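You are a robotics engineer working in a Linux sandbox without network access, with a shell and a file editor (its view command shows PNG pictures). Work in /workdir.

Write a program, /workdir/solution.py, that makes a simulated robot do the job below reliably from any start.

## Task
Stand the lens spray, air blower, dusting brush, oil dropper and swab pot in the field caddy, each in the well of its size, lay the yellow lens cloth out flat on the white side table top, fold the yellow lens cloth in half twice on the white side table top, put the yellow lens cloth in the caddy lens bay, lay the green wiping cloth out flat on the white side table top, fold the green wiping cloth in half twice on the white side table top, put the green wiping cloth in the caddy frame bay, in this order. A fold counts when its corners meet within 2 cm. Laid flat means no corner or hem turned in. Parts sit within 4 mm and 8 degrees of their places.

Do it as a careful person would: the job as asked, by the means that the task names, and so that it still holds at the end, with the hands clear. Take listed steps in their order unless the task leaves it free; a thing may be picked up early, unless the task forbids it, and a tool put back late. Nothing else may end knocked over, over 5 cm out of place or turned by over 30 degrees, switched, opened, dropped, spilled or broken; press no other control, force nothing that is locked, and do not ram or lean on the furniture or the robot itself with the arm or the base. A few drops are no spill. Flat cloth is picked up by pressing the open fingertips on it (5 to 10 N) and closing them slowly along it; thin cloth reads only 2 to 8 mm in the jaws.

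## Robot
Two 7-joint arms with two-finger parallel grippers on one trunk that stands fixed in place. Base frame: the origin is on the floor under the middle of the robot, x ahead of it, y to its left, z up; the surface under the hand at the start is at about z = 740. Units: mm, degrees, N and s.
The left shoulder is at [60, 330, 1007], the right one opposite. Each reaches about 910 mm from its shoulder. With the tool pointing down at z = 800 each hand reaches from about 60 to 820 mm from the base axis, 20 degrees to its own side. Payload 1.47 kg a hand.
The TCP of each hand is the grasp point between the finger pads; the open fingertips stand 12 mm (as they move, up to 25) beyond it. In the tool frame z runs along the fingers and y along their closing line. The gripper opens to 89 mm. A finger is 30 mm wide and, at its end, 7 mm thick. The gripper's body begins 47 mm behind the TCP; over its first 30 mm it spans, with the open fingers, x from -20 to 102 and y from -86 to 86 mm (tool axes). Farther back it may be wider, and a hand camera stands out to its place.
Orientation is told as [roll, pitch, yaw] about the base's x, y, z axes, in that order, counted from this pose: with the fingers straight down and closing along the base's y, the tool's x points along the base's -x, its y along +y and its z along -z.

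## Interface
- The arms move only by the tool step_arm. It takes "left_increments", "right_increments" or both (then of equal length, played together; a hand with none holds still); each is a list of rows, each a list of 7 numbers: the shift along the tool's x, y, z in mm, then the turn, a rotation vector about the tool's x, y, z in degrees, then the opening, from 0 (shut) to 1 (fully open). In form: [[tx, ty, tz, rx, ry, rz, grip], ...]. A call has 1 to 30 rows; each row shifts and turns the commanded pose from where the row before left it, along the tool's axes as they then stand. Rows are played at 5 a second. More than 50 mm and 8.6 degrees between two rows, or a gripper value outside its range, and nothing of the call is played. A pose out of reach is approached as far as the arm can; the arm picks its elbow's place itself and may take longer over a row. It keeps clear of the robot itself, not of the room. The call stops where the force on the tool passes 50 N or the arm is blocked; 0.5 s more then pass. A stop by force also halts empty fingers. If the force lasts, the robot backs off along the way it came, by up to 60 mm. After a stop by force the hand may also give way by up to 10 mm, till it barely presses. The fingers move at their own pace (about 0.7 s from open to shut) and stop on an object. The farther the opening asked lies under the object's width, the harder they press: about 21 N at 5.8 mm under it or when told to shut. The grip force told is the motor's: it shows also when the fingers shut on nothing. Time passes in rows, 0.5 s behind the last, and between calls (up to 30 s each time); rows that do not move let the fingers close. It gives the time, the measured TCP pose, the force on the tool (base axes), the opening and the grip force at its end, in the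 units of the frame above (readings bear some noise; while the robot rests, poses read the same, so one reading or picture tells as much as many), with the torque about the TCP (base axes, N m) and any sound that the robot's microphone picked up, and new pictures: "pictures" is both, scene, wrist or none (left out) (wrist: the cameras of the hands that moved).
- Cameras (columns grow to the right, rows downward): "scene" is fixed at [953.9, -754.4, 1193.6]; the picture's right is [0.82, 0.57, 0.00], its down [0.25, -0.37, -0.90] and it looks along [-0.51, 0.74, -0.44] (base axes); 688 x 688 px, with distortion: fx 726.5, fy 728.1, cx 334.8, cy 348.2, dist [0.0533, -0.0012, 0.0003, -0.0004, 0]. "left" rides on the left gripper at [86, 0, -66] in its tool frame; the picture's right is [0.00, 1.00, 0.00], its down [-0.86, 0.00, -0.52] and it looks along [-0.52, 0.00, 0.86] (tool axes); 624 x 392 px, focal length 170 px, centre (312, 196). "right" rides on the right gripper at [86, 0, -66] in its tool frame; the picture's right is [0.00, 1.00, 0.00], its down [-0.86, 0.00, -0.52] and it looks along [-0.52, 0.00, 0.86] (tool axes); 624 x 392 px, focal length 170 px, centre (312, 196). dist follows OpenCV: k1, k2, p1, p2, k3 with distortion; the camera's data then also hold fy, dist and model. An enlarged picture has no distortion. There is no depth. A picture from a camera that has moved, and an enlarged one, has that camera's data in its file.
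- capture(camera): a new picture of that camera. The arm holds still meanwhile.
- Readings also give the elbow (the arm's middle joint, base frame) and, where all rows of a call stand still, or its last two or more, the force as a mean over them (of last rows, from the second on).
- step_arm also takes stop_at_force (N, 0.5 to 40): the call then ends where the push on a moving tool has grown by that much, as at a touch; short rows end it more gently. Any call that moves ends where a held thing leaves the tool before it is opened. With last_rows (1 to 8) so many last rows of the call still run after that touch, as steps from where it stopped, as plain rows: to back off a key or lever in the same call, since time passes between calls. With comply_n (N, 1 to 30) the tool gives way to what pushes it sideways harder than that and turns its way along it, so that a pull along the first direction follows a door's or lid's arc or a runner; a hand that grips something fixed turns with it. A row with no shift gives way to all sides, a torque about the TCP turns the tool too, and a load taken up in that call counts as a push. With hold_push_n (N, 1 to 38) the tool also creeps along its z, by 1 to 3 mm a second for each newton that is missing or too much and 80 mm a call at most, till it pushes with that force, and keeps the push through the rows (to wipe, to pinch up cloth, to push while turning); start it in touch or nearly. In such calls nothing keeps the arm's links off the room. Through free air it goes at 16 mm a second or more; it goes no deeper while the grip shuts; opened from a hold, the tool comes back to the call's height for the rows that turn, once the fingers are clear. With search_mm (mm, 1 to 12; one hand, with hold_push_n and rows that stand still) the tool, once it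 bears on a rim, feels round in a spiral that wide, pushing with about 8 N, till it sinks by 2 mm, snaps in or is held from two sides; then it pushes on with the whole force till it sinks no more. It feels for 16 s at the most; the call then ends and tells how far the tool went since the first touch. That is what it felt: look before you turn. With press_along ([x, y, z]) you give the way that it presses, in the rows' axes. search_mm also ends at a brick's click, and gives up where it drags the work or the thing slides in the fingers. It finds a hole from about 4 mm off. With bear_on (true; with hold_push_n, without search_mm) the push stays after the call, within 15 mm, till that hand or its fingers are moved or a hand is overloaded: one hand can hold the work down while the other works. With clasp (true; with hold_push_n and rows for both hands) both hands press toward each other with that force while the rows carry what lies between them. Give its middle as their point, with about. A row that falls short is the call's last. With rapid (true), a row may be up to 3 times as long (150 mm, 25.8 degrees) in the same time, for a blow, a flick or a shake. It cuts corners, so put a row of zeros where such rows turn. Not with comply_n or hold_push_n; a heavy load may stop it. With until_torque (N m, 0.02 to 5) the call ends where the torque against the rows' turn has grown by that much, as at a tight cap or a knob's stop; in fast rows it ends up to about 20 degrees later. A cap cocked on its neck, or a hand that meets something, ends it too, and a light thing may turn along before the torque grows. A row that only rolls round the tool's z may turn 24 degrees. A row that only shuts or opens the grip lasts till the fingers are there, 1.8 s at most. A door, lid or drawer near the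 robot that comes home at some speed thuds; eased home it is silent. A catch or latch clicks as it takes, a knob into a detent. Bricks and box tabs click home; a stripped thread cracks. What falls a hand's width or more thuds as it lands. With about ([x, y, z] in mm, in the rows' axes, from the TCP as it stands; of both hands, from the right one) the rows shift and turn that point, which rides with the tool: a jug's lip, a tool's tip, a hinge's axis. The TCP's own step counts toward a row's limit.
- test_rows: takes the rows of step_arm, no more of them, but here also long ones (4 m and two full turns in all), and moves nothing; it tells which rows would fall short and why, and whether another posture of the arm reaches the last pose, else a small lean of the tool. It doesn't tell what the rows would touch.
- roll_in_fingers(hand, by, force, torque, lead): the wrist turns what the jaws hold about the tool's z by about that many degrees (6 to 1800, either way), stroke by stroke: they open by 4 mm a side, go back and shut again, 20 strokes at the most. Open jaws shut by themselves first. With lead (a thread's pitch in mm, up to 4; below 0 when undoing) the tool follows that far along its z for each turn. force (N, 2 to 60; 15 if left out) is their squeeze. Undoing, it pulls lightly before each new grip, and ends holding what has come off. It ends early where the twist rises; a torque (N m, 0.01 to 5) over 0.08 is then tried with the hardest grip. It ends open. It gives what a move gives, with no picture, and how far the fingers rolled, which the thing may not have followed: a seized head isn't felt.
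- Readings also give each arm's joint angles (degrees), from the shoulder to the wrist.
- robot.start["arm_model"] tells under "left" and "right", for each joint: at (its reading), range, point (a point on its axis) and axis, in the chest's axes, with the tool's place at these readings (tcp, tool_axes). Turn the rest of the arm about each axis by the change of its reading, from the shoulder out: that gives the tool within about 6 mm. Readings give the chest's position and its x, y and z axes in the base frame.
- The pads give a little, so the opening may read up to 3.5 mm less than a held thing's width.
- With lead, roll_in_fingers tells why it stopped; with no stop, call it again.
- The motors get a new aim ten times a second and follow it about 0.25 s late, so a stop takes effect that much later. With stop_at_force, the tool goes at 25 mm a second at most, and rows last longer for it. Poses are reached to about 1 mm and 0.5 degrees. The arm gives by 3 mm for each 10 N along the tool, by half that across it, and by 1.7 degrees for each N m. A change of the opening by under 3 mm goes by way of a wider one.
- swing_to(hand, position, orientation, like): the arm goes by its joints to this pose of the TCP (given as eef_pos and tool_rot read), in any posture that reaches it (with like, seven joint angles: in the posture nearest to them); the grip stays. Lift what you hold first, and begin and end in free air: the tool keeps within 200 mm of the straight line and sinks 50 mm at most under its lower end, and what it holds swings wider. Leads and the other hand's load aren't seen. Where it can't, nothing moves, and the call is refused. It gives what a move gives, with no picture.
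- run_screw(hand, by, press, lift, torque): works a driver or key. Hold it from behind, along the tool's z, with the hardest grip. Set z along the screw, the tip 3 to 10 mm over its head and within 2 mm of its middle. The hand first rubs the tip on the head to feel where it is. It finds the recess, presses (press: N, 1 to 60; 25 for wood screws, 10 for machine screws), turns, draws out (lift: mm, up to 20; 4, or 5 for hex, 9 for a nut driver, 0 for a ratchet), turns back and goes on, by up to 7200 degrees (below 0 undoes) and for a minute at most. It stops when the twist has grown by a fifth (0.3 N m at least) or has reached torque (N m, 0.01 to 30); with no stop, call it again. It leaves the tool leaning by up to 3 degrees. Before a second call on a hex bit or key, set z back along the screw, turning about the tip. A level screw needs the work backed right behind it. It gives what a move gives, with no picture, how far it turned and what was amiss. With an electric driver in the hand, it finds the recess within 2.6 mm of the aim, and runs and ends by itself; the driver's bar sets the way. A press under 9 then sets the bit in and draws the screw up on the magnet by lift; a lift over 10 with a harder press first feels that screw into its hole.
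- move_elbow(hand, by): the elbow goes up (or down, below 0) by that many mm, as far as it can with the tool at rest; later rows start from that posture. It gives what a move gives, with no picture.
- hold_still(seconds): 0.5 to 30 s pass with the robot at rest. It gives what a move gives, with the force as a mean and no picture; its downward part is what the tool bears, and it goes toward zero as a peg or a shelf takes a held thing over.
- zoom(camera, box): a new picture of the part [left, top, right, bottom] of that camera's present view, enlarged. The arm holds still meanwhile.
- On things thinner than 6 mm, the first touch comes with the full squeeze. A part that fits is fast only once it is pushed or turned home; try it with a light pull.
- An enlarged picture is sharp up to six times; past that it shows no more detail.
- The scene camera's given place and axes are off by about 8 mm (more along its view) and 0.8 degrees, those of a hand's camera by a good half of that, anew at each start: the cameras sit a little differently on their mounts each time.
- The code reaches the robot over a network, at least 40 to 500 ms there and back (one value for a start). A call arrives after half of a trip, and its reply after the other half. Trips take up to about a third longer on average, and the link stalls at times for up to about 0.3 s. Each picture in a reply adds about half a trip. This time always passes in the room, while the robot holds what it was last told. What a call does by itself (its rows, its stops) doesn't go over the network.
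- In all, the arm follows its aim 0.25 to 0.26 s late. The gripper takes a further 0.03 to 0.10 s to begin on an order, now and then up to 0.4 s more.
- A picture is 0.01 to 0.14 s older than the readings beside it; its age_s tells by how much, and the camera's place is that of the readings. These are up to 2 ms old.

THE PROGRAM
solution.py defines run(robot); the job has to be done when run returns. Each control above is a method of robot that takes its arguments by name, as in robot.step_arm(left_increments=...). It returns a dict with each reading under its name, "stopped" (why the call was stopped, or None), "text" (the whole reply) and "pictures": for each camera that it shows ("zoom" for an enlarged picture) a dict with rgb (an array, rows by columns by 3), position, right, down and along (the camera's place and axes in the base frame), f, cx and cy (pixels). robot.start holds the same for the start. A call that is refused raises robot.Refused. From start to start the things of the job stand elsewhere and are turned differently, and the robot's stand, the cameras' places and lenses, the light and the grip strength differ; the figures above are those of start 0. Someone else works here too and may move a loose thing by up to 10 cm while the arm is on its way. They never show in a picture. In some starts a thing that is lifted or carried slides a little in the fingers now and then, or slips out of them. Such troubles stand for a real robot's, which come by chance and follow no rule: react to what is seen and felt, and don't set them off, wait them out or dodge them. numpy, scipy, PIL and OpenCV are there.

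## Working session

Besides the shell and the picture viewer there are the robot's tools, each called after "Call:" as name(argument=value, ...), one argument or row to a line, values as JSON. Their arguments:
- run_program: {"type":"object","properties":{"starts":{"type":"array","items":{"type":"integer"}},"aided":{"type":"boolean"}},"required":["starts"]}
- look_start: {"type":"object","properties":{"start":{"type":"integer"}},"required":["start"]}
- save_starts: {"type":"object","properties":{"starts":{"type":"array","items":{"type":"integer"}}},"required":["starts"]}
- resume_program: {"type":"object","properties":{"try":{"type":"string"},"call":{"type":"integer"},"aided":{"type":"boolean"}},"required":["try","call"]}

Start 0 reads:
t: 0.0
left_eef_pos: [408.7, 343.9, 1050.9]
left_tool_rot: [-0.1, -0.1, -0.1]
left_force: [-0.2, 0.5, 0.4]
left_wrist_torque: [-0.02, 0.0, 0.05]
left_finger_gap: 88.8
left_gripper_force: 0.1
left_joint angles: [-60.9, -38.7, 42.9, 126.2, 25.5, 84.6, 152.5]
left_elbow: [17.0, 177.7, 1259.9]
right_eef_pos: [458.7, -61.9, 1045.5]
right_tool_rot: [0.0, 0.0, 0.0]
right_force: [-0.3, 0.1, -0.1]
right_wrist_torque: [-0.02, -0.03, 0.0]
right_finger_gap: 89.0
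right_gripper_force: 0.2
right_joint angles: [30.1, 0.2, 3.8, 103.8, 0.0, 76.0, -146.0]
right_elbow: [100.1, -300.1, 1301.5]
chest position: [0.0, 0.2, 1007.2]
chest axes: [[1.0, -0.0002, 0.0], [0.0002, 1.0, 0.0], [0.0, 0.0, 1.0]]
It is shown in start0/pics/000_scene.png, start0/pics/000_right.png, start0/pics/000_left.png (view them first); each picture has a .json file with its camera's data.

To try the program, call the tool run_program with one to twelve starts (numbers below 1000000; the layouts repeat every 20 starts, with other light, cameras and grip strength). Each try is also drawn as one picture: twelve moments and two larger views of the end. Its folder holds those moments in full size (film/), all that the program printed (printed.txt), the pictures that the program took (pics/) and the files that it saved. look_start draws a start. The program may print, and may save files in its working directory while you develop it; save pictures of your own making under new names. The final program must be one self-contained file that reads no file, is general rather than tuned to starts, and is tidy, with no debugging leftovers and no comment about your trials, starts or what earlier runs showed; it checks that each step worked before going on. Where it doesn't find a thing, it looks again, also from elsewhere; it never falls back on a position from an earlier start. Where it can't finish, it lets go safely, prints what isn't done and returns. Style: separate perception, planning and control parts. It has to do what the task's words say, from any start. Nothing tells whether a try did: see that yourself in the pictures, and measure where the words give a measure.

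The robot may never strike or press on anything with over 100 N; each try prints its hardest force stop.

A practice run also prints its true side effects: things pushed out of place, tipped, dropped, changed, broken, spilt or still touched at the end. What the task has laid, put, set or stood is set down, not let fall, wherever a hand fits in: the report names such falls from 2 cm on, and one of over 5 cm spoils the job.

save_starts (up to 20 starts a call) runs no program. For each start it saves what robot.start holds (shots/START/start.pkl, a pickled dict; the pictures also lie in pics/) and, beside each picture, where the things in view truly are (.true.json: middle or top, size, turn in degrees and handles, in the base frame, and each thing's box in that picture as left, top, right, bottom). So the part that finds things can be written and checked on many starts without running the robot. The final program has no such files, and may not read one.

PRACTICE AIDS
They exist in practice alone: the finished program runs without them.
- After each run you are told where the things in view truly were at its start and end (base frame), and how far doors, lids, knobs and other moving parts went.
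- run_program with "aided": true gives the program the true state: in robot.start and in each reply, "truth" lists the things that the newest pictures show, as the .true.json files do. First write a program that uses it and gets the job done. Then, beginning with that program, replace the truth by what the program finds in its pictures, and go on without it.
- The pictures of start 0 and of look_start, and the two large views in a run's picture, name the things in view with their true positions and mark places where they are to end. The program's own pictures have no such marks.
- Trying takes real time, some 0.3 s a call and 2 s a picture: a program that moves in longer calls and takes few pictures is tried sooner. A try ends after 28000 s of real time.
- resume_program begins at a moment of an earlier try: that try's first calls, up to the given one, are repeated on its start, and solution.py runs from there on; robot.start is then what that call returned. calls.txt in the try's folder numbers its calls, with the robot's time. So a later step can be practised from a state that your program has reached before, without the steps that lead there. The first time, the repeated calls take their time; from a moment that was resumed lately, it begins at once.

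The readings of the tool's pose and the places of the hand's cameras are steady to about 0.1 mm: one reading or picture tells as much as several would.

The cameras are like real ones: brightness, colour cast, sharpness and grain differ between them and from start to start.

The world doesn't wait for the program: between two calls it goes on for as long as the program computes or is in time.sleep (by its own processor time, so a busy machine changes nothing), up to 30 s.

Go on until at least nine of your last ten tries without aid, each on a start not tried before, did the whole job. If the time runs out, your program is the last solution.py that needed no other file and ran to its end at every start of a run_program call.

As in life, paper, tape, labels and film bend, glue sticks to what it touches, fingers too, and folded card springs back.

```bash
cd /workdir; ls -laR . | head -60; nproc; free -g; python3 -V; python3 -c "import numpy, scipy, cv2, PIL; print(numpy.__version__, scipy.__version__, cv2.__version__, PIL.__version__)"; cat start0/pics/*.json
```

```text
.:
total 16
drwxr-xr-x  4 agent agent 4096 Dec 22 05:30 .
drwxr-xr-x 22 root  root  4096 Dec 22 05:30 ..
drwxr-xr-x  2 agent agent 4096 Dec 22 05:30 pics
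drwxr-xr-x  3 agent agent 4096 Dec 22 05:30 start0

./pics:
total 8
drwxr-xr-x 2 agent agent 4096 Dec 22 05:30 .
drwxr-xr-x 4 agent agent 4096 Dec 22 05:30 ..

./start0:
total 12
drwxr-xr-x 3 agent agent 4096 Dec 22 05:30 .
drwxr-xr-x 4 agent agent 4096 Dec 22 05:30 ..
drwxr-xr-x 2 agent agent 4096 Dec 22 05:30 pics

./start0/pics:
total 1232
drwxr-xr-x 2 agent agent   4096 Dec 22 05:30 .
drwxr-xr-x 3 agent agent   4096 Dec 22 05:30 ..
-rw-r--r-- 1 agent agent    195 Jan  1  1970 000_left.json
-rw-r--r-- 1 agent agent 294261 Jan  1  1970 000_left.png
-rw-r--r-- 1 agent agent    193 Jan  1  1970 000_right.json
-rw-r--r-- 1 agent agent 346312 Jan  1  1970 000_right.png
-rw-r--r-- 1 agent agent    275 Jan  1  1970 000_scene.json
-rw-r--r-- 1 agent agent 594311 Jan  1  1970 000_scene.png
2
               total        used        free      shared  buff/cache   available
Mem:               3           0           3           0           0           3
Swap:              0           0           0
Python 3.13.15
2.3.5 1.16.1 4.12.0 12.3.0
{"position": [321.7, 344.0, 1116.8], "right": [0.0008, 1.0, -0.0014], "down": [0.8544, -0.0001, 0.5196], "along": [0.5196, -0.0016, -0.8544], "f": 170.5, "cx": 312.0, "cy": 196.0, "age_s": 0.112}{"position": [372.0, -61.7, 1112.1], "right": [-0.0004, 1.0, 0.0002], "down": [0.8556, 0.0003, 0.5176], "along": [0.5176, 0.0004, -0.8556], "f": 170.5, "cx": 312.0, "cy": 196.0, "age_s": 0.117}{"position": [953.9, -754.4, 1193.6], "right": [0.8234, 0.5675, 0.0], "down": [0.2519, -0.3655, -0.8961], "along": [-0.5085, 0.7378, -0.4439], "f": 726.5, "cx": 334.8, "cy": 348.2, "fy": 728.1, "dist": [0.0533, -0.0012, 0.0003, -0.0004, 0], "model": "radial", "age_s": 0.115}
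```

View /workdir/start0/pics/000_scene.png

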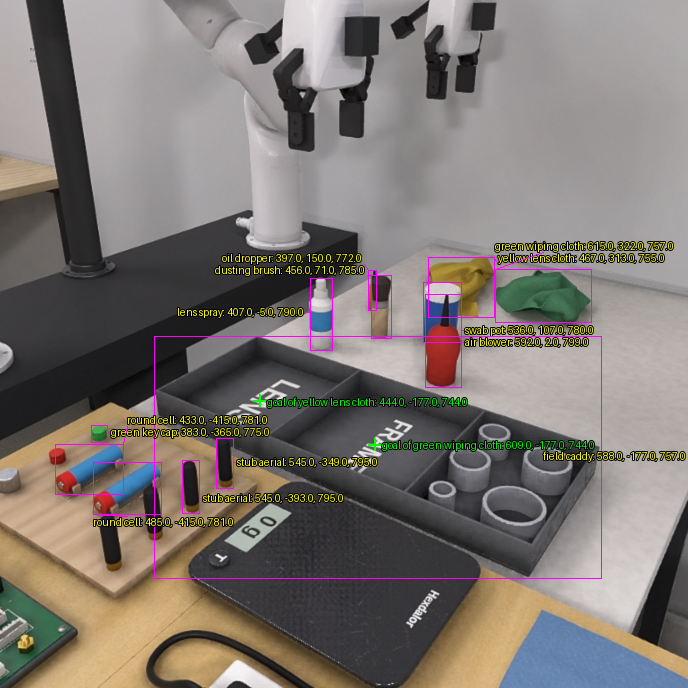

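View /workdir/start0/pics/000_right.png

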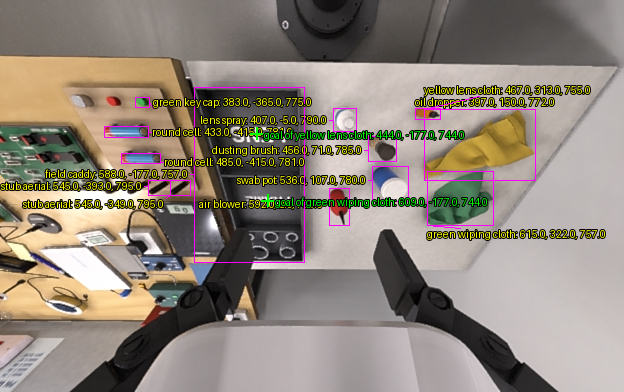

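View /workdir/start0/pics/000_left.png

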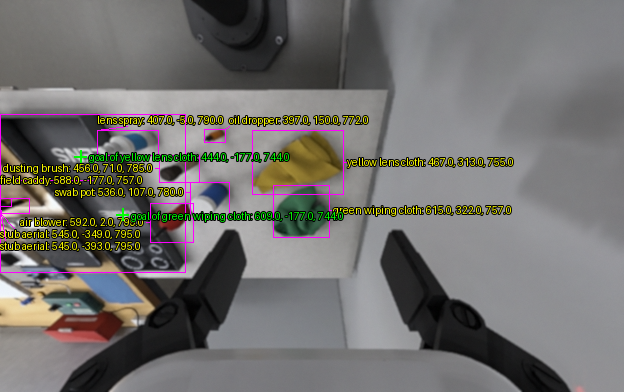

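Call:
save_starts(
  starts=[0,1,2,3,4,5,6,7,8,9,10,11,12,13,14,15,16,17,18,19],
)

```text
shots/0: start.pkl, pics/000_scene.true.json, pics/000_right.true.json, pics/000_left.true.json
shots/1: start.pkl, pics/000_scene.true.json, pics/000_right.true.json, pics/000_left.true.json
shots/2: start.pkl, pics/000_scene.true.json, pics/000_right.true.json, pics/000_left.true.json
shots/3: start.pkl, pics/000_scene.true.json, pics/000_right.true.json, pics/000_left.true.json
shots/4: start.pkl, pics/000_scene.true.json, pics/000_right.true.json, pics/000_left.true.json
shots/5: start.pkl, pics/000_scene.true.json, pics/000_right.true.json, pics/000_left.true.json
shots/6: start.pkl, pics/000_scene.true.json, pics/000_right.true.json, pics/000_left.true.json
shots/7: start.pkl, pics/000_scene.true.json, pics/000_right.true.json, pics/000_left.true.json
shots/8: start.pkl, pics/000_scene.true.json, pics/000_right.true.json, pics/000_left.true.json
shots/9: start.pkl, pics/000_scene.true.json, pics/000_right.true.json, pics/000_left.true.json
shots/10: start.pkl, pics/000_scene.true.json, pics/000_right.true.json, pics/000_left.true.json
shots/11: start.pkl, pics/000_scene.true.json, pics/000_right.true.json, pics/000_left.true.json
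shots/12: start.pkl, pics/000_scene.true.json, pics/000_right.true.json, pics/000_left.true.json
shots/13: start.pkl, pics/000_scene.true.json, pics/000_right.true.json, pics/000_left.true.json
shots/14: start.pkl, pics/000_scene.true.json, pics/000_right.true.json, pics/000_left.true.json
shots/15: start.pkl, pics/000_scene.true.json, pics/000_right.true.json, pics/000_left.true.json
shots/16: start.pkl, pics/000_scene.true.json, pics/000_right.true.json, pics/000_left.true.json
shots/17: start.pkl, pics/000_scene.true.json, pics/000_right.true.json, pics/000_left.true.json
shots/18: start.pkl, pics/000_scene.true.json, pics/000_right.true.json, pics/000_left.true.json
shots/19: start.pkl, pics/000_scene.true.json, pics/000_right.true.json, pics/000_left.true.json
```

```bash
cd /workdir; ls -la shots/0 shots/0/pics; cat shots/0/pics/000_scene.true.json; echo; python3 -c "
import pickle
s=pickle.load(open('shots/0/start.pkl','rb'))
for k,v in s.items():
    if k=='pictures':
        for c,p in v.items():
            print(c,{a:(b.shape if a=='rgb' else b) for a,b in p.items()})
    else: print(k,':',v)
"
```

```text
shots/0:
total 2840
drwxr-xr-x  3 agent agent    4096 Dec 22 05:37 .
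drwxr-xr-x 22 agent agent    4096 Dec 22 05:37 ..
drwxr-xr-x  2 agent agent    4096 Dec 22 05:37 pics
-rw-r--r--  1 agent agent 2892419 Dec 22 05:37 start.pkl

shots/0/pics:
total 1220
drwxr-xr-x 2 agent agent   4096 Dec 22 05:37 .
drwxr-xr-x 3 agent agent   4096 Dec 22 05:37 ..
-rw-r--r-- 1 agent agent    195 Jan  1  1970 000_left.json
-rw-r--r-- 1 agent agent 286677 Jan  1  1970 000_left.png
-rw-r--r-- 1 agent agent   2785 Jan  1  1970 000_left.true.json
-rw-r--r-- 1 agent agent    193 Jan  1  1970 000_right.json
-rw-r--r-- 1 agent agent 334210 Jan  1  1970 000_right.png
-rw-r--r-- 1 agent agent   2879 Jan  1  1970 000_right.true.json
-rw-r--r-- 1 agent agent    275 Jan  1  1970 000_scene.json
-rw-r--r-- 1 agent agent 592692 Jan  1  1970 000_scene.png
-rw-r--r-- 1 agent agent   2878 Jan  1  1970 000_scene.true.json
{"time_s": 0.0, "things": [{"name": "dusting brush", "centre": [456.0, 71.0, 785.0], "size": [29.0, 29.0, 90.0], "yaw": 96.0, "tilt": 0, "foot_top_z": [740.0, 830.0], "box": [371, 275, 391, 338]}, {"name": "lens spray", "centre": [407.0, -5.0, 790.0], "size": [32.0, 32.0, 99.0], "yaw": -105.0, "tilt": 0, "foot_top_z": [740.0, 839.0], "box": [310, 278, 332, 350]}, {"name": "oil dropper", "centre": [397.0, 150.0, 772.0], "size": [16.0, 16.0, 64.0], "yaw": -116.0, "tilt": 0, "foot_top_z": [740.0, 804.0], "box": [368, 270, 376, 310]}, {"name": "air blower", "centre": [592.0, 2.0, 799.0], "size": [44.0, 44.0, 118.0], "yaw": -49.0, "tilt": 0, "foot_top_z": [740.0, 858.0], "box": [425, 294, 461, 387]}, {"name": "swab pot", "centre": [536.0, 107.0, 780.0], "size": [50.0, 50.0, 80.0], "yaw": -38.0, "tilt": 0, "foot_top_z": [740.0, 820.0], "box": [423, 282, 461, 342]}, {"name": "yellow lens cloth", "centre": [467.0, 313.0, 755.0], "corners": [[547.0, 216.0, 741.0], [472.0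, 410.0, 759.0], [390.0, 346.0, 741.0], [504.0, 198.0, 745.0]], "top_z": 782.0, "own_corners": [[390.0, 346.0, 741.0], [441.0, 320.0, 741.0], [547.0, 216.0, 741.0], [405.0, 313.0, 760.0]], "lies_open": 0.27, "box": [428, 257, 494, 317]}, {"name": "white side table top", "top": [610.0, 98.0, 740.0], "size": [763.0, 570.0], "yaw": -90.0}, {"name": "caddy lens bay", "top": [444.0, -177.0, 744.0], "size": [176.0, 162.0], "yaw": -90.0}, {"name": "green wiping cloth", "centre": [615.0, 322.0, 757.0], "corners": [[672.0, 262.0, 750.0], [614.0, 385.0, 746.0], [521.0, 347.0, 741.0], [609.0, 238.0, 763.0]], "top_z": 789.0, "own_corners": [[648.0, 371.0, 741.0], [671.0, 303.0, 742.0], [655.0, 305.0, 780.0], [521.0, 347.0, 741.0]], "lies_open": 0.26, "box": [495, 269, 591, 322]}, {"name": "caddy frame bay", "top": [609.0, -177.0, 744.0], "size": [176.0, 162.0], "yaw": -90.0}, {"name": "field caddy", "centre": [588.0, -177.0, 757.0], "size": [182.0, 456.0, 34.0], "yaw": -90.0, "tilt": 0, "foot_top_z": [740.0, 774.0], "box": [154, 336, 601, 578]}, {"name": "stub aerial", "centre": [545.0, -349.0, 795.0], "size": [13.0, 13.0, 50.0], "yaw": -90.0, "tilt": 0, "foot_top_z": [770.0, 820.0], "box": [216, 438, 233, 488]}, {"name": "green key cap", "centre": [383.0, -365.0, 775.0], "size": [15.0, 15.0, 11.0], "yaw": -90.0, "tilt": 0, "foot_top_z": [770.0, 781.0], "box": [91, 425, 107, 442]}, {"name": "stub aerial", "centre": [545.0, -393.0, 795.0], "size": [13.0, 13.0, 50.0], "yaw": -90.0, "tilt": 0, "foot_top_z": [770.0, 820.0], "box": [182, 460, 199, 513]}, {"name": "round cell", "centre": [433.0, -415.0, 781.0], "size": [65.0, 18.0, 18.0], "yaw": -90.0, "tilt": 0, "foot_top_z": [772.0, 790.0], "box": [55, 444, 123, 494]}, {"name": "round cell", "centre": [485.0, -415.0, 781.0], "size": [65.0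, 18.0, 18.0], "yaw": -90.0, "tilt": 0, "foot_top_z": [772.0, 790.0], "box": [93, 462, 161, 514]}]}
stopped : None
text : t: 0.0
left_eef_pos: [408.7, 343.9, 1050.9]
left_tool_rot: [-0.1, -0.1, -0.1]
left_force: [-0.2, 0.5, 0.4]
left_wrist_torque: [-0.02, 0.0, 0.05]
left_finger_gap: 88.8
left_gripper_force: 0.1
left_joint angles: [-60.9, -38.7, 42.9, 126.2, 25.5, 84.6, 152.5]
left_elbow: [17.0, 177.7, 1259.9]
right_eef_pos: [458.7, -61.9, 1045.5]
right_tool_rot: [0.0, 0.0, 0.0]
right_force: [-0.3, 0.1, -0.1]
right_wrist_torque: [-0.02, -0.03, 0.0]
right_finger_gap: 89.0
right_gripper_force: 0.2
right_joint angles: [30.1, 0.2, 3.8, 103.8, 0.0, 76.0, -146.0]
right_elbow: [100.1, -300.1, 1301.5]
chest position: [0.0, 0.2, 1007.2]
chest axes: [[1.0, -0.0002, 0.0], [0.0002, 1.0, 0.0], [0.0, 0.0, 1.0]]
t : 0.0
left_eef_pos : [408.7, 343.9, 1050.9]
left_tool_rot : [-0.1, -0.1, -0.1]
left_force : [-0.2, 0.5, 0.4]
left_wrist_torque : [-0.02, 0.0, 0.05]
left_finger_gap : 88.8
left_gripper_force : 0.1
left_joint angles : [-60.9, -38.7, 42.9, 126.2, 25.5, 84.6, 152.5]
left_elbow : [17.0, 177.7, 1259.9]
right_eef_pos : [458.7, -61.9, 1045.5]
right_tool_rot : [0.0, 0.0, 0.0]
right_force : [-0.3, 0.1, -0.1]
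right_wrist_torque : [-0.02, -0.03, 0.0]
right_finger_gap : 89.0
right_gripper_force : 0.2
right_joint angles : [30.1, 0.2, 3.8, 103.8, 0.0, 76.0, -146.0]
right_elbow : [100.1, -300.1, 1301.5]
chest position : [0.0, 0.2, 1007.2]
chest axes : [[1.0, -0.0002, 0.0], [0.0002, 1.0, 0.0], [0.0, 0.0, 1.0]]
scene {'position': array([ 953.9, -754.4, 1193.6]), 'right': array([0.8234, 0.5675, 0.    ]), 'down': array([ 0.2519, -0.3655, -0.8961]), 'along': array([-0.5085,  0.7378, -0.4439]), 'f': 726.5, 'cx': 334.8, 'cy': 348.2, 'fy': 728.1, 'dist': array([ 0.0533, -0.0012,  0.0003, -0.0004,  0.    ]), 'model': 'radial', 'age_s': 0.115, 'rgb': (688, 688, 3)}
right {'position': array([ 372. ,  -61.7, 1112.1]), 'right': array([-4.e-04,  1.e+00,  2.e-04]), 'down': array([8.556e-01, 3.000e-04, 5.176e-01]), 'along': array([ 5.176e-01,  4.000e-04, -8.556e-01]), 'f': 170.5, 'cx': 312.0, 'cy': 196.0, 'age_s': 0.117, 'rgb': (392, 624, 3)}
left {'position': array([ 321.7,  344. , 1116.8]), 'right': array([ 8.0e-04,  1.0e+00, -1.4e-03]), 'down': array([ 8.544e-01, -1.000e-04,  5.196e-01]), 'along': array([ 0.5196, -0.0016, -0.8544]), 'f': 170.5, 'cx': 312.0, 'cy': 196.0, 'age_s': 0.112, 'rgb': (392, 624, 3)}
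arm_model : {'left': {'at': [-60.88, -38.67, 42.93, 126.25, 25.45, 84.61, 152.52], 'range': [[-175.0, 175.0], [-116.0, 118.0], [-175.0, 175.0], [-3.0, 181.0], [-175.0, 175.0], [-95.0, 178.0], [-175.0, 175.0]], 'point': [[60.0, 330.0, 0.0], [60.0, 330.0, 0.0], [-29.1, 170.1, 228.8], [16.7, 178.9, 252.8], [340.5, 309.4, 290.8], [340.5, 309.4, 290.8], [408.2, 344.2, 193.9]], 'axis': [[0.0, 0.0, -1.0], [-0.8736, 0.4867, 0.0], [0.3041, 0.5459, -0.7807], [-0.3809, 0.8209, 0.4256], [-0.884, -0.4582, 0.0926], [-0.4604, 0.8877, -0.0026], [-0.0024, 0.0017, 1.0]], 'slides': [False, False, False, False, False, False, False], 'tcp': [408.6, 344.0, 44.1], 'tool_axes': [[-1.0, 0.0012, -0.0024], [0.0012, 1.0, -0.0017], [0.0024, -0.0017, -1.0]]}, 'right': {'at': [30.11, 0.21, 3.84, 103.77, -0.02, 76.03, -146.03], 'range': [[-175.0, 175.0], [-116.0, 118.0], [-175.0, 175.0], [-3.0, 181.0], [-175.0, 175.0], [-95.0, 178.0], [-175.0, 175.0]], 'point': [[60.0, -330.0, 0.0], [60.0, -330.0, 0.0], [60.9, -329.5, 293.0], [104.5, -300.2, 292.8], [395.7, -104.1, 285.3], [395.7, -104.1, 285.3], [458.7, -61.6, 188.3]], 'axis': [[0.0, 0.0, 1.0], [-0.5017, 0.865, 0.0], [0.0031, 0.0018, 1.0], [-0.5586, 0.8295, 0.0002], [0.8049, 0.5421, -0.2416], [-0.5586, 0.8294, 0.0], [0.0, -0.0001, -1.0]], 'slides': [False, False, False, False, False, False, False], 'tcp': [458.7, -61.6, 38.5], 'tool_axes': [[-1.0, 0.0002, 0.0], [0.0002, 1.0, -0.0001], [0.0, -0.0001, -1.0]]}}
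```

```bash
cd /workdir; mkdir -p dev viz; cat > dev/sheet.py <<'E'
import sys, numpy as np
from PIL import Image, ImageDraw
def sheet(paths, out, cols, scale=1.0, labels=None):
    ims=[Image.open(p).convert('RGB') if isinstance(p,str) else Image.fromarray(p) for p in paths]
    ims=[i.resize((int(i.width*scale),int(i.height*scale)),Image.LANCZOS) for i in ims]
    w=max(i.width for i in ims);h=max(i.height for i in ims)
    rows=(len(ims)+cols-1)//cols
    S=Image.new('RGB',(w*cols,h*rows))
    d=ImageDraw.Draw(S)
    for k,i in enumerate(ims):
        S.paste(i,((k%cols)*w,(k//cols)*h))
        d.text(((k%cols)*w+3,(k//cols)*h+3),str(labels[k] if labels else k),fill=(255,0,255))
    S.save(out)
E
python3 -c "
import sys; sys.path.insert(0,'dev')
from sheet import sheet
sheet([f'shots/{i}/pics/000_scene.png' for i in range(0,9)],'viz/s0.png',3,0.75)
sheet([f'shots/{i}/pics/000_scene.png' for i in range(9,20)],'viz/s1.png',4,0.65,labels=list(range(9,20)))
import json,pickle
for i in range(20):
    T={}
    for c in ['scene','right','left']:
        for t in json.load(open(f'shots/{i}/pics/000_{c}.true.json'))['things']: T[t['name']]=t
    s=pickle.load(open(f'shots/{i}/start.pkl','rb'))
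    print('---',i, s['left_eef_pos'],s['right_eef_pos'],s['pictures']['scene']['position'],s['chest position'])
    for n in ['lens spray','air blower','dusting brush','oil dropper','swab pot','field caddy','white side table top','caddy lens bay','caddy frame bay','yellow lens cloth','green wiping cloth']:
        t=T.get(n)
        if t: print('  ',n,t.get('centre',t.get('top')),t.get('size'),t.get('yaw'),t.get('lies_open',''),t.get('top_z',''))
        else: print('  ',n,'MISSING')
" | head -130
```

```text
--- 0 [408.7, 343.9, 1050.9] [458.7, -61.9, 1045.5] [ 953.9 -754.4 1193.6] [0.0, 0.2, 1007.2]
   lens spray [407.0, -5.0, 790.0] [32.0, 32.0, 99.0] -105.0  
   air blower [592.0, 2.0, 799.0] [44.0, 44.0, 118.0] -49.0  
   dusting brush [456.0, 71.0, 785.0] [29.0, 29.0, 90.0] 96.0  
   oil dropper [397.0, 150.0, 772.0] [16.0, 16.0, 64.0] -116.0  
   swab pot [536.0, 107.0, 780.0] [50.0, 50.0, 80.0] -38.0  
   field caddy [588.0, -177.0, 757.0] [182.0, 456.0, 34.0] -90.0  
   white side table top [610.0, 98.0, 740.0] [763.0, 570.0] -90.0  
   caddy lens bay [444.0, -177.0, 744.0] [176.0, 162.0] -90.0  
   caddy frame bay [609.0, -177.0, 744.0] [176.0, 162.0] -90.0  
   yellow lens cloth [467.0, 313.0, 755.0] None None 0.27 782.0
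   green wiping cloth [615.0, 322.0, 757.0] None None 0.26 789.0
--- 1 [436.1, 307.5, 1018.4] [455.4, -81.7, 1051.4] [ 1200.3 -1055.6  1227.5] [-0.0, -0.2, 1006.8]
   lens spray [601.0, 62.0, 790.0] [32.0, 32.0, 99.0] 105.0  
   air blower [456.0, 20.0, 799.0] [44.0, 44.0, 118.0] -97.0  
   dusting brush [451.0, 97.0, 785.0] [29.0, 29.0, 90.0] 59.0  
   oil dropper [577.0, 140.0, 772.0] [16.0, 16.0, 64.0] -123.0  
   swab pot [531.0, 72.0, 780.0] [50.0, 50.0, 80.0] 120.0  
   field caddy [638.0, -177.0, 757.0] [182.0, 456.0, 34.0] -90.0  
   white side table top [660.0, 98.0, 740.0] [763.0, 570.0] -90.0  
   caddy lens bay [494.0, -177.0, 744.0] [176.0, 162.0] -90.0  
   caddy frame bay [659.0, -177.0, 744.0] [176.0, 162.0] -90.0  
   yellow lens cloth [517.0, 313.0, 755.0] None None 0.27 782.0
   green wiping cloth [665.0, 322.0, 757.0] None None 0.26 789.0
--- 2 [536.1, 367.0, 1018.5] [447.8, -117.2, 1036.5] [ 143.2 -730.9 1194.7] [0.0, -0.1, 1007.0]
   lens spray [575.0, -49.0, 790.0] [32.0, 32.0, 99.0] 116.0  
   air blower [649.0, 73.0, 799.0] [44.0, 44.0, 118.0] -11.0  
   dusting brush [517.0, 192.0, 785.0] [29.0, 29.0, 90.0] 102.0  
   oil dropper [390.0, 39.0, 772.0] [16.0, 16.0, 64.0] -101.0  
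   swab pot [495.0, 6.0, 780.0] [50.0, 50.0, 80.0] 53.0  
   field caddy [638.0, -177.0, 757.0] [182.0, 456.0, 34.0] -90.0  
   white side table top [660.0, 98.0, 740.0] [763.0, 570.0] -90.0  
   caddy lens bay [494.0, -177.0, 744.0] [176.0, 162.0] -90.0  
   caddy frame bay [659.0, -177.0, 744.0] [176.0, 162.0] -90.0  
   yellow lens cloth [517.0, 313.0, 755.0] None None 0.27 782.0
   green wiping cloth [665.0, 322.0, 757.0] None None 0.26 789.0
--- 3 [437.0, 238.0, 1019.5] [439.7, -143.9, 1051.5] [1180.3 -977.8 1448.1] [-0.0, 0.1, 1006.8]
   lens spray [643.0, 110.0, 790.0] [32.0, 32.0, 99.0] -98.0  
   air blower [688.0, -30.0, 799.0] [44.0, 44.0, 118.0] 94.0  
   dusting brush [638.0, 56.0, 785.0] [29.0, 29.0, 90.0] 119.0  
   oil dropper [620.0, -11.0, 772.0] [16.0, 16.0, 64.0] 145.0  
   swab pot [533.0, 149.0, 780.0] [50.0, 50.0, 80.0] 50.0  
   field caddy [638.0, -177.0, 757.0] [182.0, 456.0, 34.0] -90.0  
   white side table top [660.0, 98.0, 740.0] [763.0, 570.0] -90.0  
   caddy lens bay [494.0, -177.0, 744.0] [176.0, 162.0] -90.0  
   caddy frame bay [659.0, -177.0, 744.0] [176.0, 162.0] -90.0  
   yellow lens cloth [517.0, 313.0, 755.0] None None 0.27 782.0
   green wiping cloth [665.0, 322.0, 757.0] None None 0.26 789.0
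--- 4 [437.0, 412.5, 992.0] [510.4, 14.4, 997.3] [ 797.7 -723.3 1074.6] [-0.1, -0.0, 1007.0]
   lens spray [291.0, 83.0, 790.0] [32.0, 32.0, 99.0] -128.0  
   air blower [426.0, 86.0, 799.0] [44.0, 44.0, 118.0] -48.0  
   dusting brush [413.0, 228.0, 785.0] [29.0, 29.0, 90.0] 14.0  
   oil dropper [365.0, 228.0, 772.0] [16.0, 16.0, 64.0] 165.0  
   swab pot [584.0, 158.0, 780.0] [50.0, 50.0, 80.0] 41.0  
   field caddy [538.0, -77.0, 757.0] [182.0, 456.0, 34.0] -90.0  
   white side table top [560.0, 198.0, 740.0] [763.0, 570.0] -90.0  
   caddy lens bay [394.0, -77.0, 744.0] [176.0, 162.0] -90.0  
   caddy frame bay [559.0, -77.0, 744.0] [176.0, 162.0] -90.0  
   yellow lens cloth [417.0, 413.0, 755.0] None None 0.27 782.0
   green wiping cloth [564.0, 423.0, 757.0] None None 0.26 789.0
--- 5 [470.3, 378.1, 1017.7] [458.3, -65.4, 1032.0] [ 1114.5 -1003.2  1340.1] [-0.2, 0.0, 1006.9]
   lens spray [452.0, 12.0, 790.0] [32.0, 32.0, 99.0] 65.0  
   air blower [540.0, 40.0, 799.0] [44.0, 44.0, 118.0] -49.0  
   dusting brush [407.0, 149.0, 785.0] [29.0, 29.0, 90.0] 146.0  
   oil dropper [306.0, -47.0, 772.0] [16.0, 16.0, 64.0] -72.0  
   swab pot [361.0, 44.0, 780.0] [50.0, 50.0, 80.0] 62.0  
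   field caddy [538.0, -177.0, 757.0] [182.0, 456.0, 34.0] -90.0  
   white side table top [560.0, 98.0, 740.0] [763.0, 570.0] -90.0  
   caddy lens bay [394.0, -177.0, 744.0] [176.0, 162.0] -90.0  
   caddy frame bay [559.0, -177.0, 744.0] [176.0, 162.0] -90.0  
   yellow lens cloth [417.0, 313.0, 755.0] None None 0.27 782.0
   green wiping cloth [565.0, 322.0, 757.0] None None 0.26 789.0
--- 6 [407.9, 429.7, 1087.7] [459.2, -57.5, 1017.2] [ 890.6 -726.9 1134. ] [-0.0, -0.0, 1007.1]
   lens spray [373.0, 95.0, 790.0] [32.0, 32.0, 99.0] -11.0  
   air blower [540.0, 118.0, 799.0] [44.0, 44.0, 118.0] -167.0  
   dusting brush [458.0, 131.0, 785.0] [29.0, 29.0, 90.0] 6.0  
   oil dropper [407.0, 168.0, 772.0] [16.0, 16.0, 64.0] 25.0  
   swab pot [463.0, 38.0, 780.0] [50.0, 50.0, 80.0] 129.0  
   field caddy [538.0, -127.0, 757.0] [182.0, 456.0, 34.0] -90.0  
   white side table top [560.0, 148.0, 740.0] [763.0, 570.0] -90.0  
   caddy lens bay [394.0, -127.0, 744.0] [176.0, 162.0] -90.0  
   caddy frame bay [559.0, -127.0, 744.0] [176.0, 162.0] -90.0  
   yellow lens cloth [418.0, 363.0, 755.0] None None 0.27 782.0
   green wiping cloth [565.0, 372.0, 757.0] None None 0.26 789.0
--- 7 [408.9, 343.8, 1080.2] [378.4, -100.2, 1075.4] [ 196.  -772.2 1212.7] [-0.1, -0.0, 1007.1]
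   lens spray [365.0, 235.0, 790.0] [32.0, 32.0, 99.0] -18.0  
   air blower [455.0, -1.0, 799.0] [44.0, 44.0, 118.0] 161.0  
   dusting brush [555.0, 134.0, 785.0] [29.0, 29.0, 90.0] 59.0  
   oil dropper [402.0, 67.0, 772.0] [16.0, 16.0, 64.0] -84.0  
   swab pot [581.0, -31.0, 780.0] [50.0, 50.0, 80.0] 153.0  
   field caddy [588.0, -177.0, 757.0] [182.0, 456.0, 34.0] -90.0  
   white side table top [610.0, 99.0, 740.0] [763.0, 570.0] -90.0  
   caddy lens bay [444.0, -177.0, 744.0] [176.0, 162.0] -90.0  
   caddy frame bay [609.0, -177.0, 744.0] [176.0, 162.0] -90.0  
   yellow lens cloth [467.0, 313.0, 755.0] None None 0.27 782.0
   green wiping cloth [614.0, 323.0, 757.0] None None 0.26 789.0
--- 8 [420.1, 252.7, 1034.7] [385.8, -68.5, 1079.0] [1064.8 -584.5 1266.1] [-0.1, 0.0, 1006.9]
   lens spray [399.0, 25.0, 790.0] [32.0, 32.0, 99.0] -123.0  
   air blower [466.0, -20.0, 799.0] [44.0, 44.0, 118.0] 77.0  
   dusting brush [279.0, -21.0, 785.0] [29.0, 29.0, 90.0] -9.0  
   oil dropper [564.0, 3.0, 772.0] [16.0, 16.0, 64.0] 16.0  
   swab pot [322.0, 143.0, 780.0] [50.0, 50.0, 80.0] 116.0  
   field caddy [488.0, -177.0, 757.0] [182.0, 456.0, 34.0] -90.0  
   white side table top [510.0, 99.0, 740.0] [763.0, 570.0] -90.0  
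   caddy lens bay [344.0, -177.0, 744.0] [176.0, 162.0] -90.0  
   caddy frame bay [509.0, -177.0, 744.0] [176.0, 162.0] -90.0  
   yellow lens cloth [367.0, 313.0, 755.0] None None 0.27 782.0
   green wiping cloth [514.0, 323.0, 757.0] None None 0.26 789.0
--- 9 [405.4, 287.8, 1062.8] [459.7, -53.5, 1017.4] [ 716.6 -852.8 1105.4] [0.2, -0.1, 1006.9]
   lens spray [427.0, 4.0, 790.0] [32.0, 32.0, 99.0] -84.0  
   air blower [348.0, 9.0, 799.0] [44.0, 44.0, 118.0] 62.0  
   dusting brush [457.0, 141.0, 785.0] [29.0, 29.0, 90.0] -69.0  
   oil dropper [349.0, 75.0, 772.0] [16.0, 16.0, 64.0] 46.0  
   swab pot [599.0, 4.0, 780.0] [50.0, 50.0, 80.0] 141.0  
   field caddy [538.0, -177.0, 757.0] [182.0, 456.0, 34.0] -90.0  
   white side table top [560.0, 98.0, 740.0] [763.0, 570.0] -90.0  
   caddy lens bay [394.0, -177.0, 744.0] [176.0, 162.0] -90.0  
   caddy frame bay [559.0, -177.0, 744.0] [176.0, 162.0] -90.0  
   yellow lens cloth [417.0, 313.0, 755.0] None None 0.27 782.0
   green wiping cloth [565.0, 322.0, 757.0] None None 0.26 789.0
--- 10 [436.5, 406.6, 1047.9] [460.5, -45.2, 990.3] [ 349.2 -751.8 1295.8] [0.0, -0.1, 1007.0]
   lens spray [321.0, 61.0, 790.0] [32.0, 32.0, 99.0] 78.0  
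   air blower [485.0, 40.0, 799.0] [44.0, 44.0, 118.0] 68.0  
   dusting brush [457.0, 147.0, 785.0] [29.0, 29.0, 90.0] 90.0  
   oil dropper [476.0, 104.0, 772.0] [16.0, 16.0, 64.0] 117.0  
   swab pot [536.0, 178.0, 780.0] [50.0, 50.0, 80.0] -178.0  
   field caddy [488.0, -127.0, 757.0] [182.0, 456.0, 34.0] -90.0  
   white side table top [510.0, 148.0, 740.0] [763.0, 570.0] -90.0  
   caddy lens bay [344.0, -127.0, 744.0] [176.0, 162.0] -90.0  
   caddy frame bay [509.0, -127.0, 744.0] [176.0, 162.0] -90.0  
```

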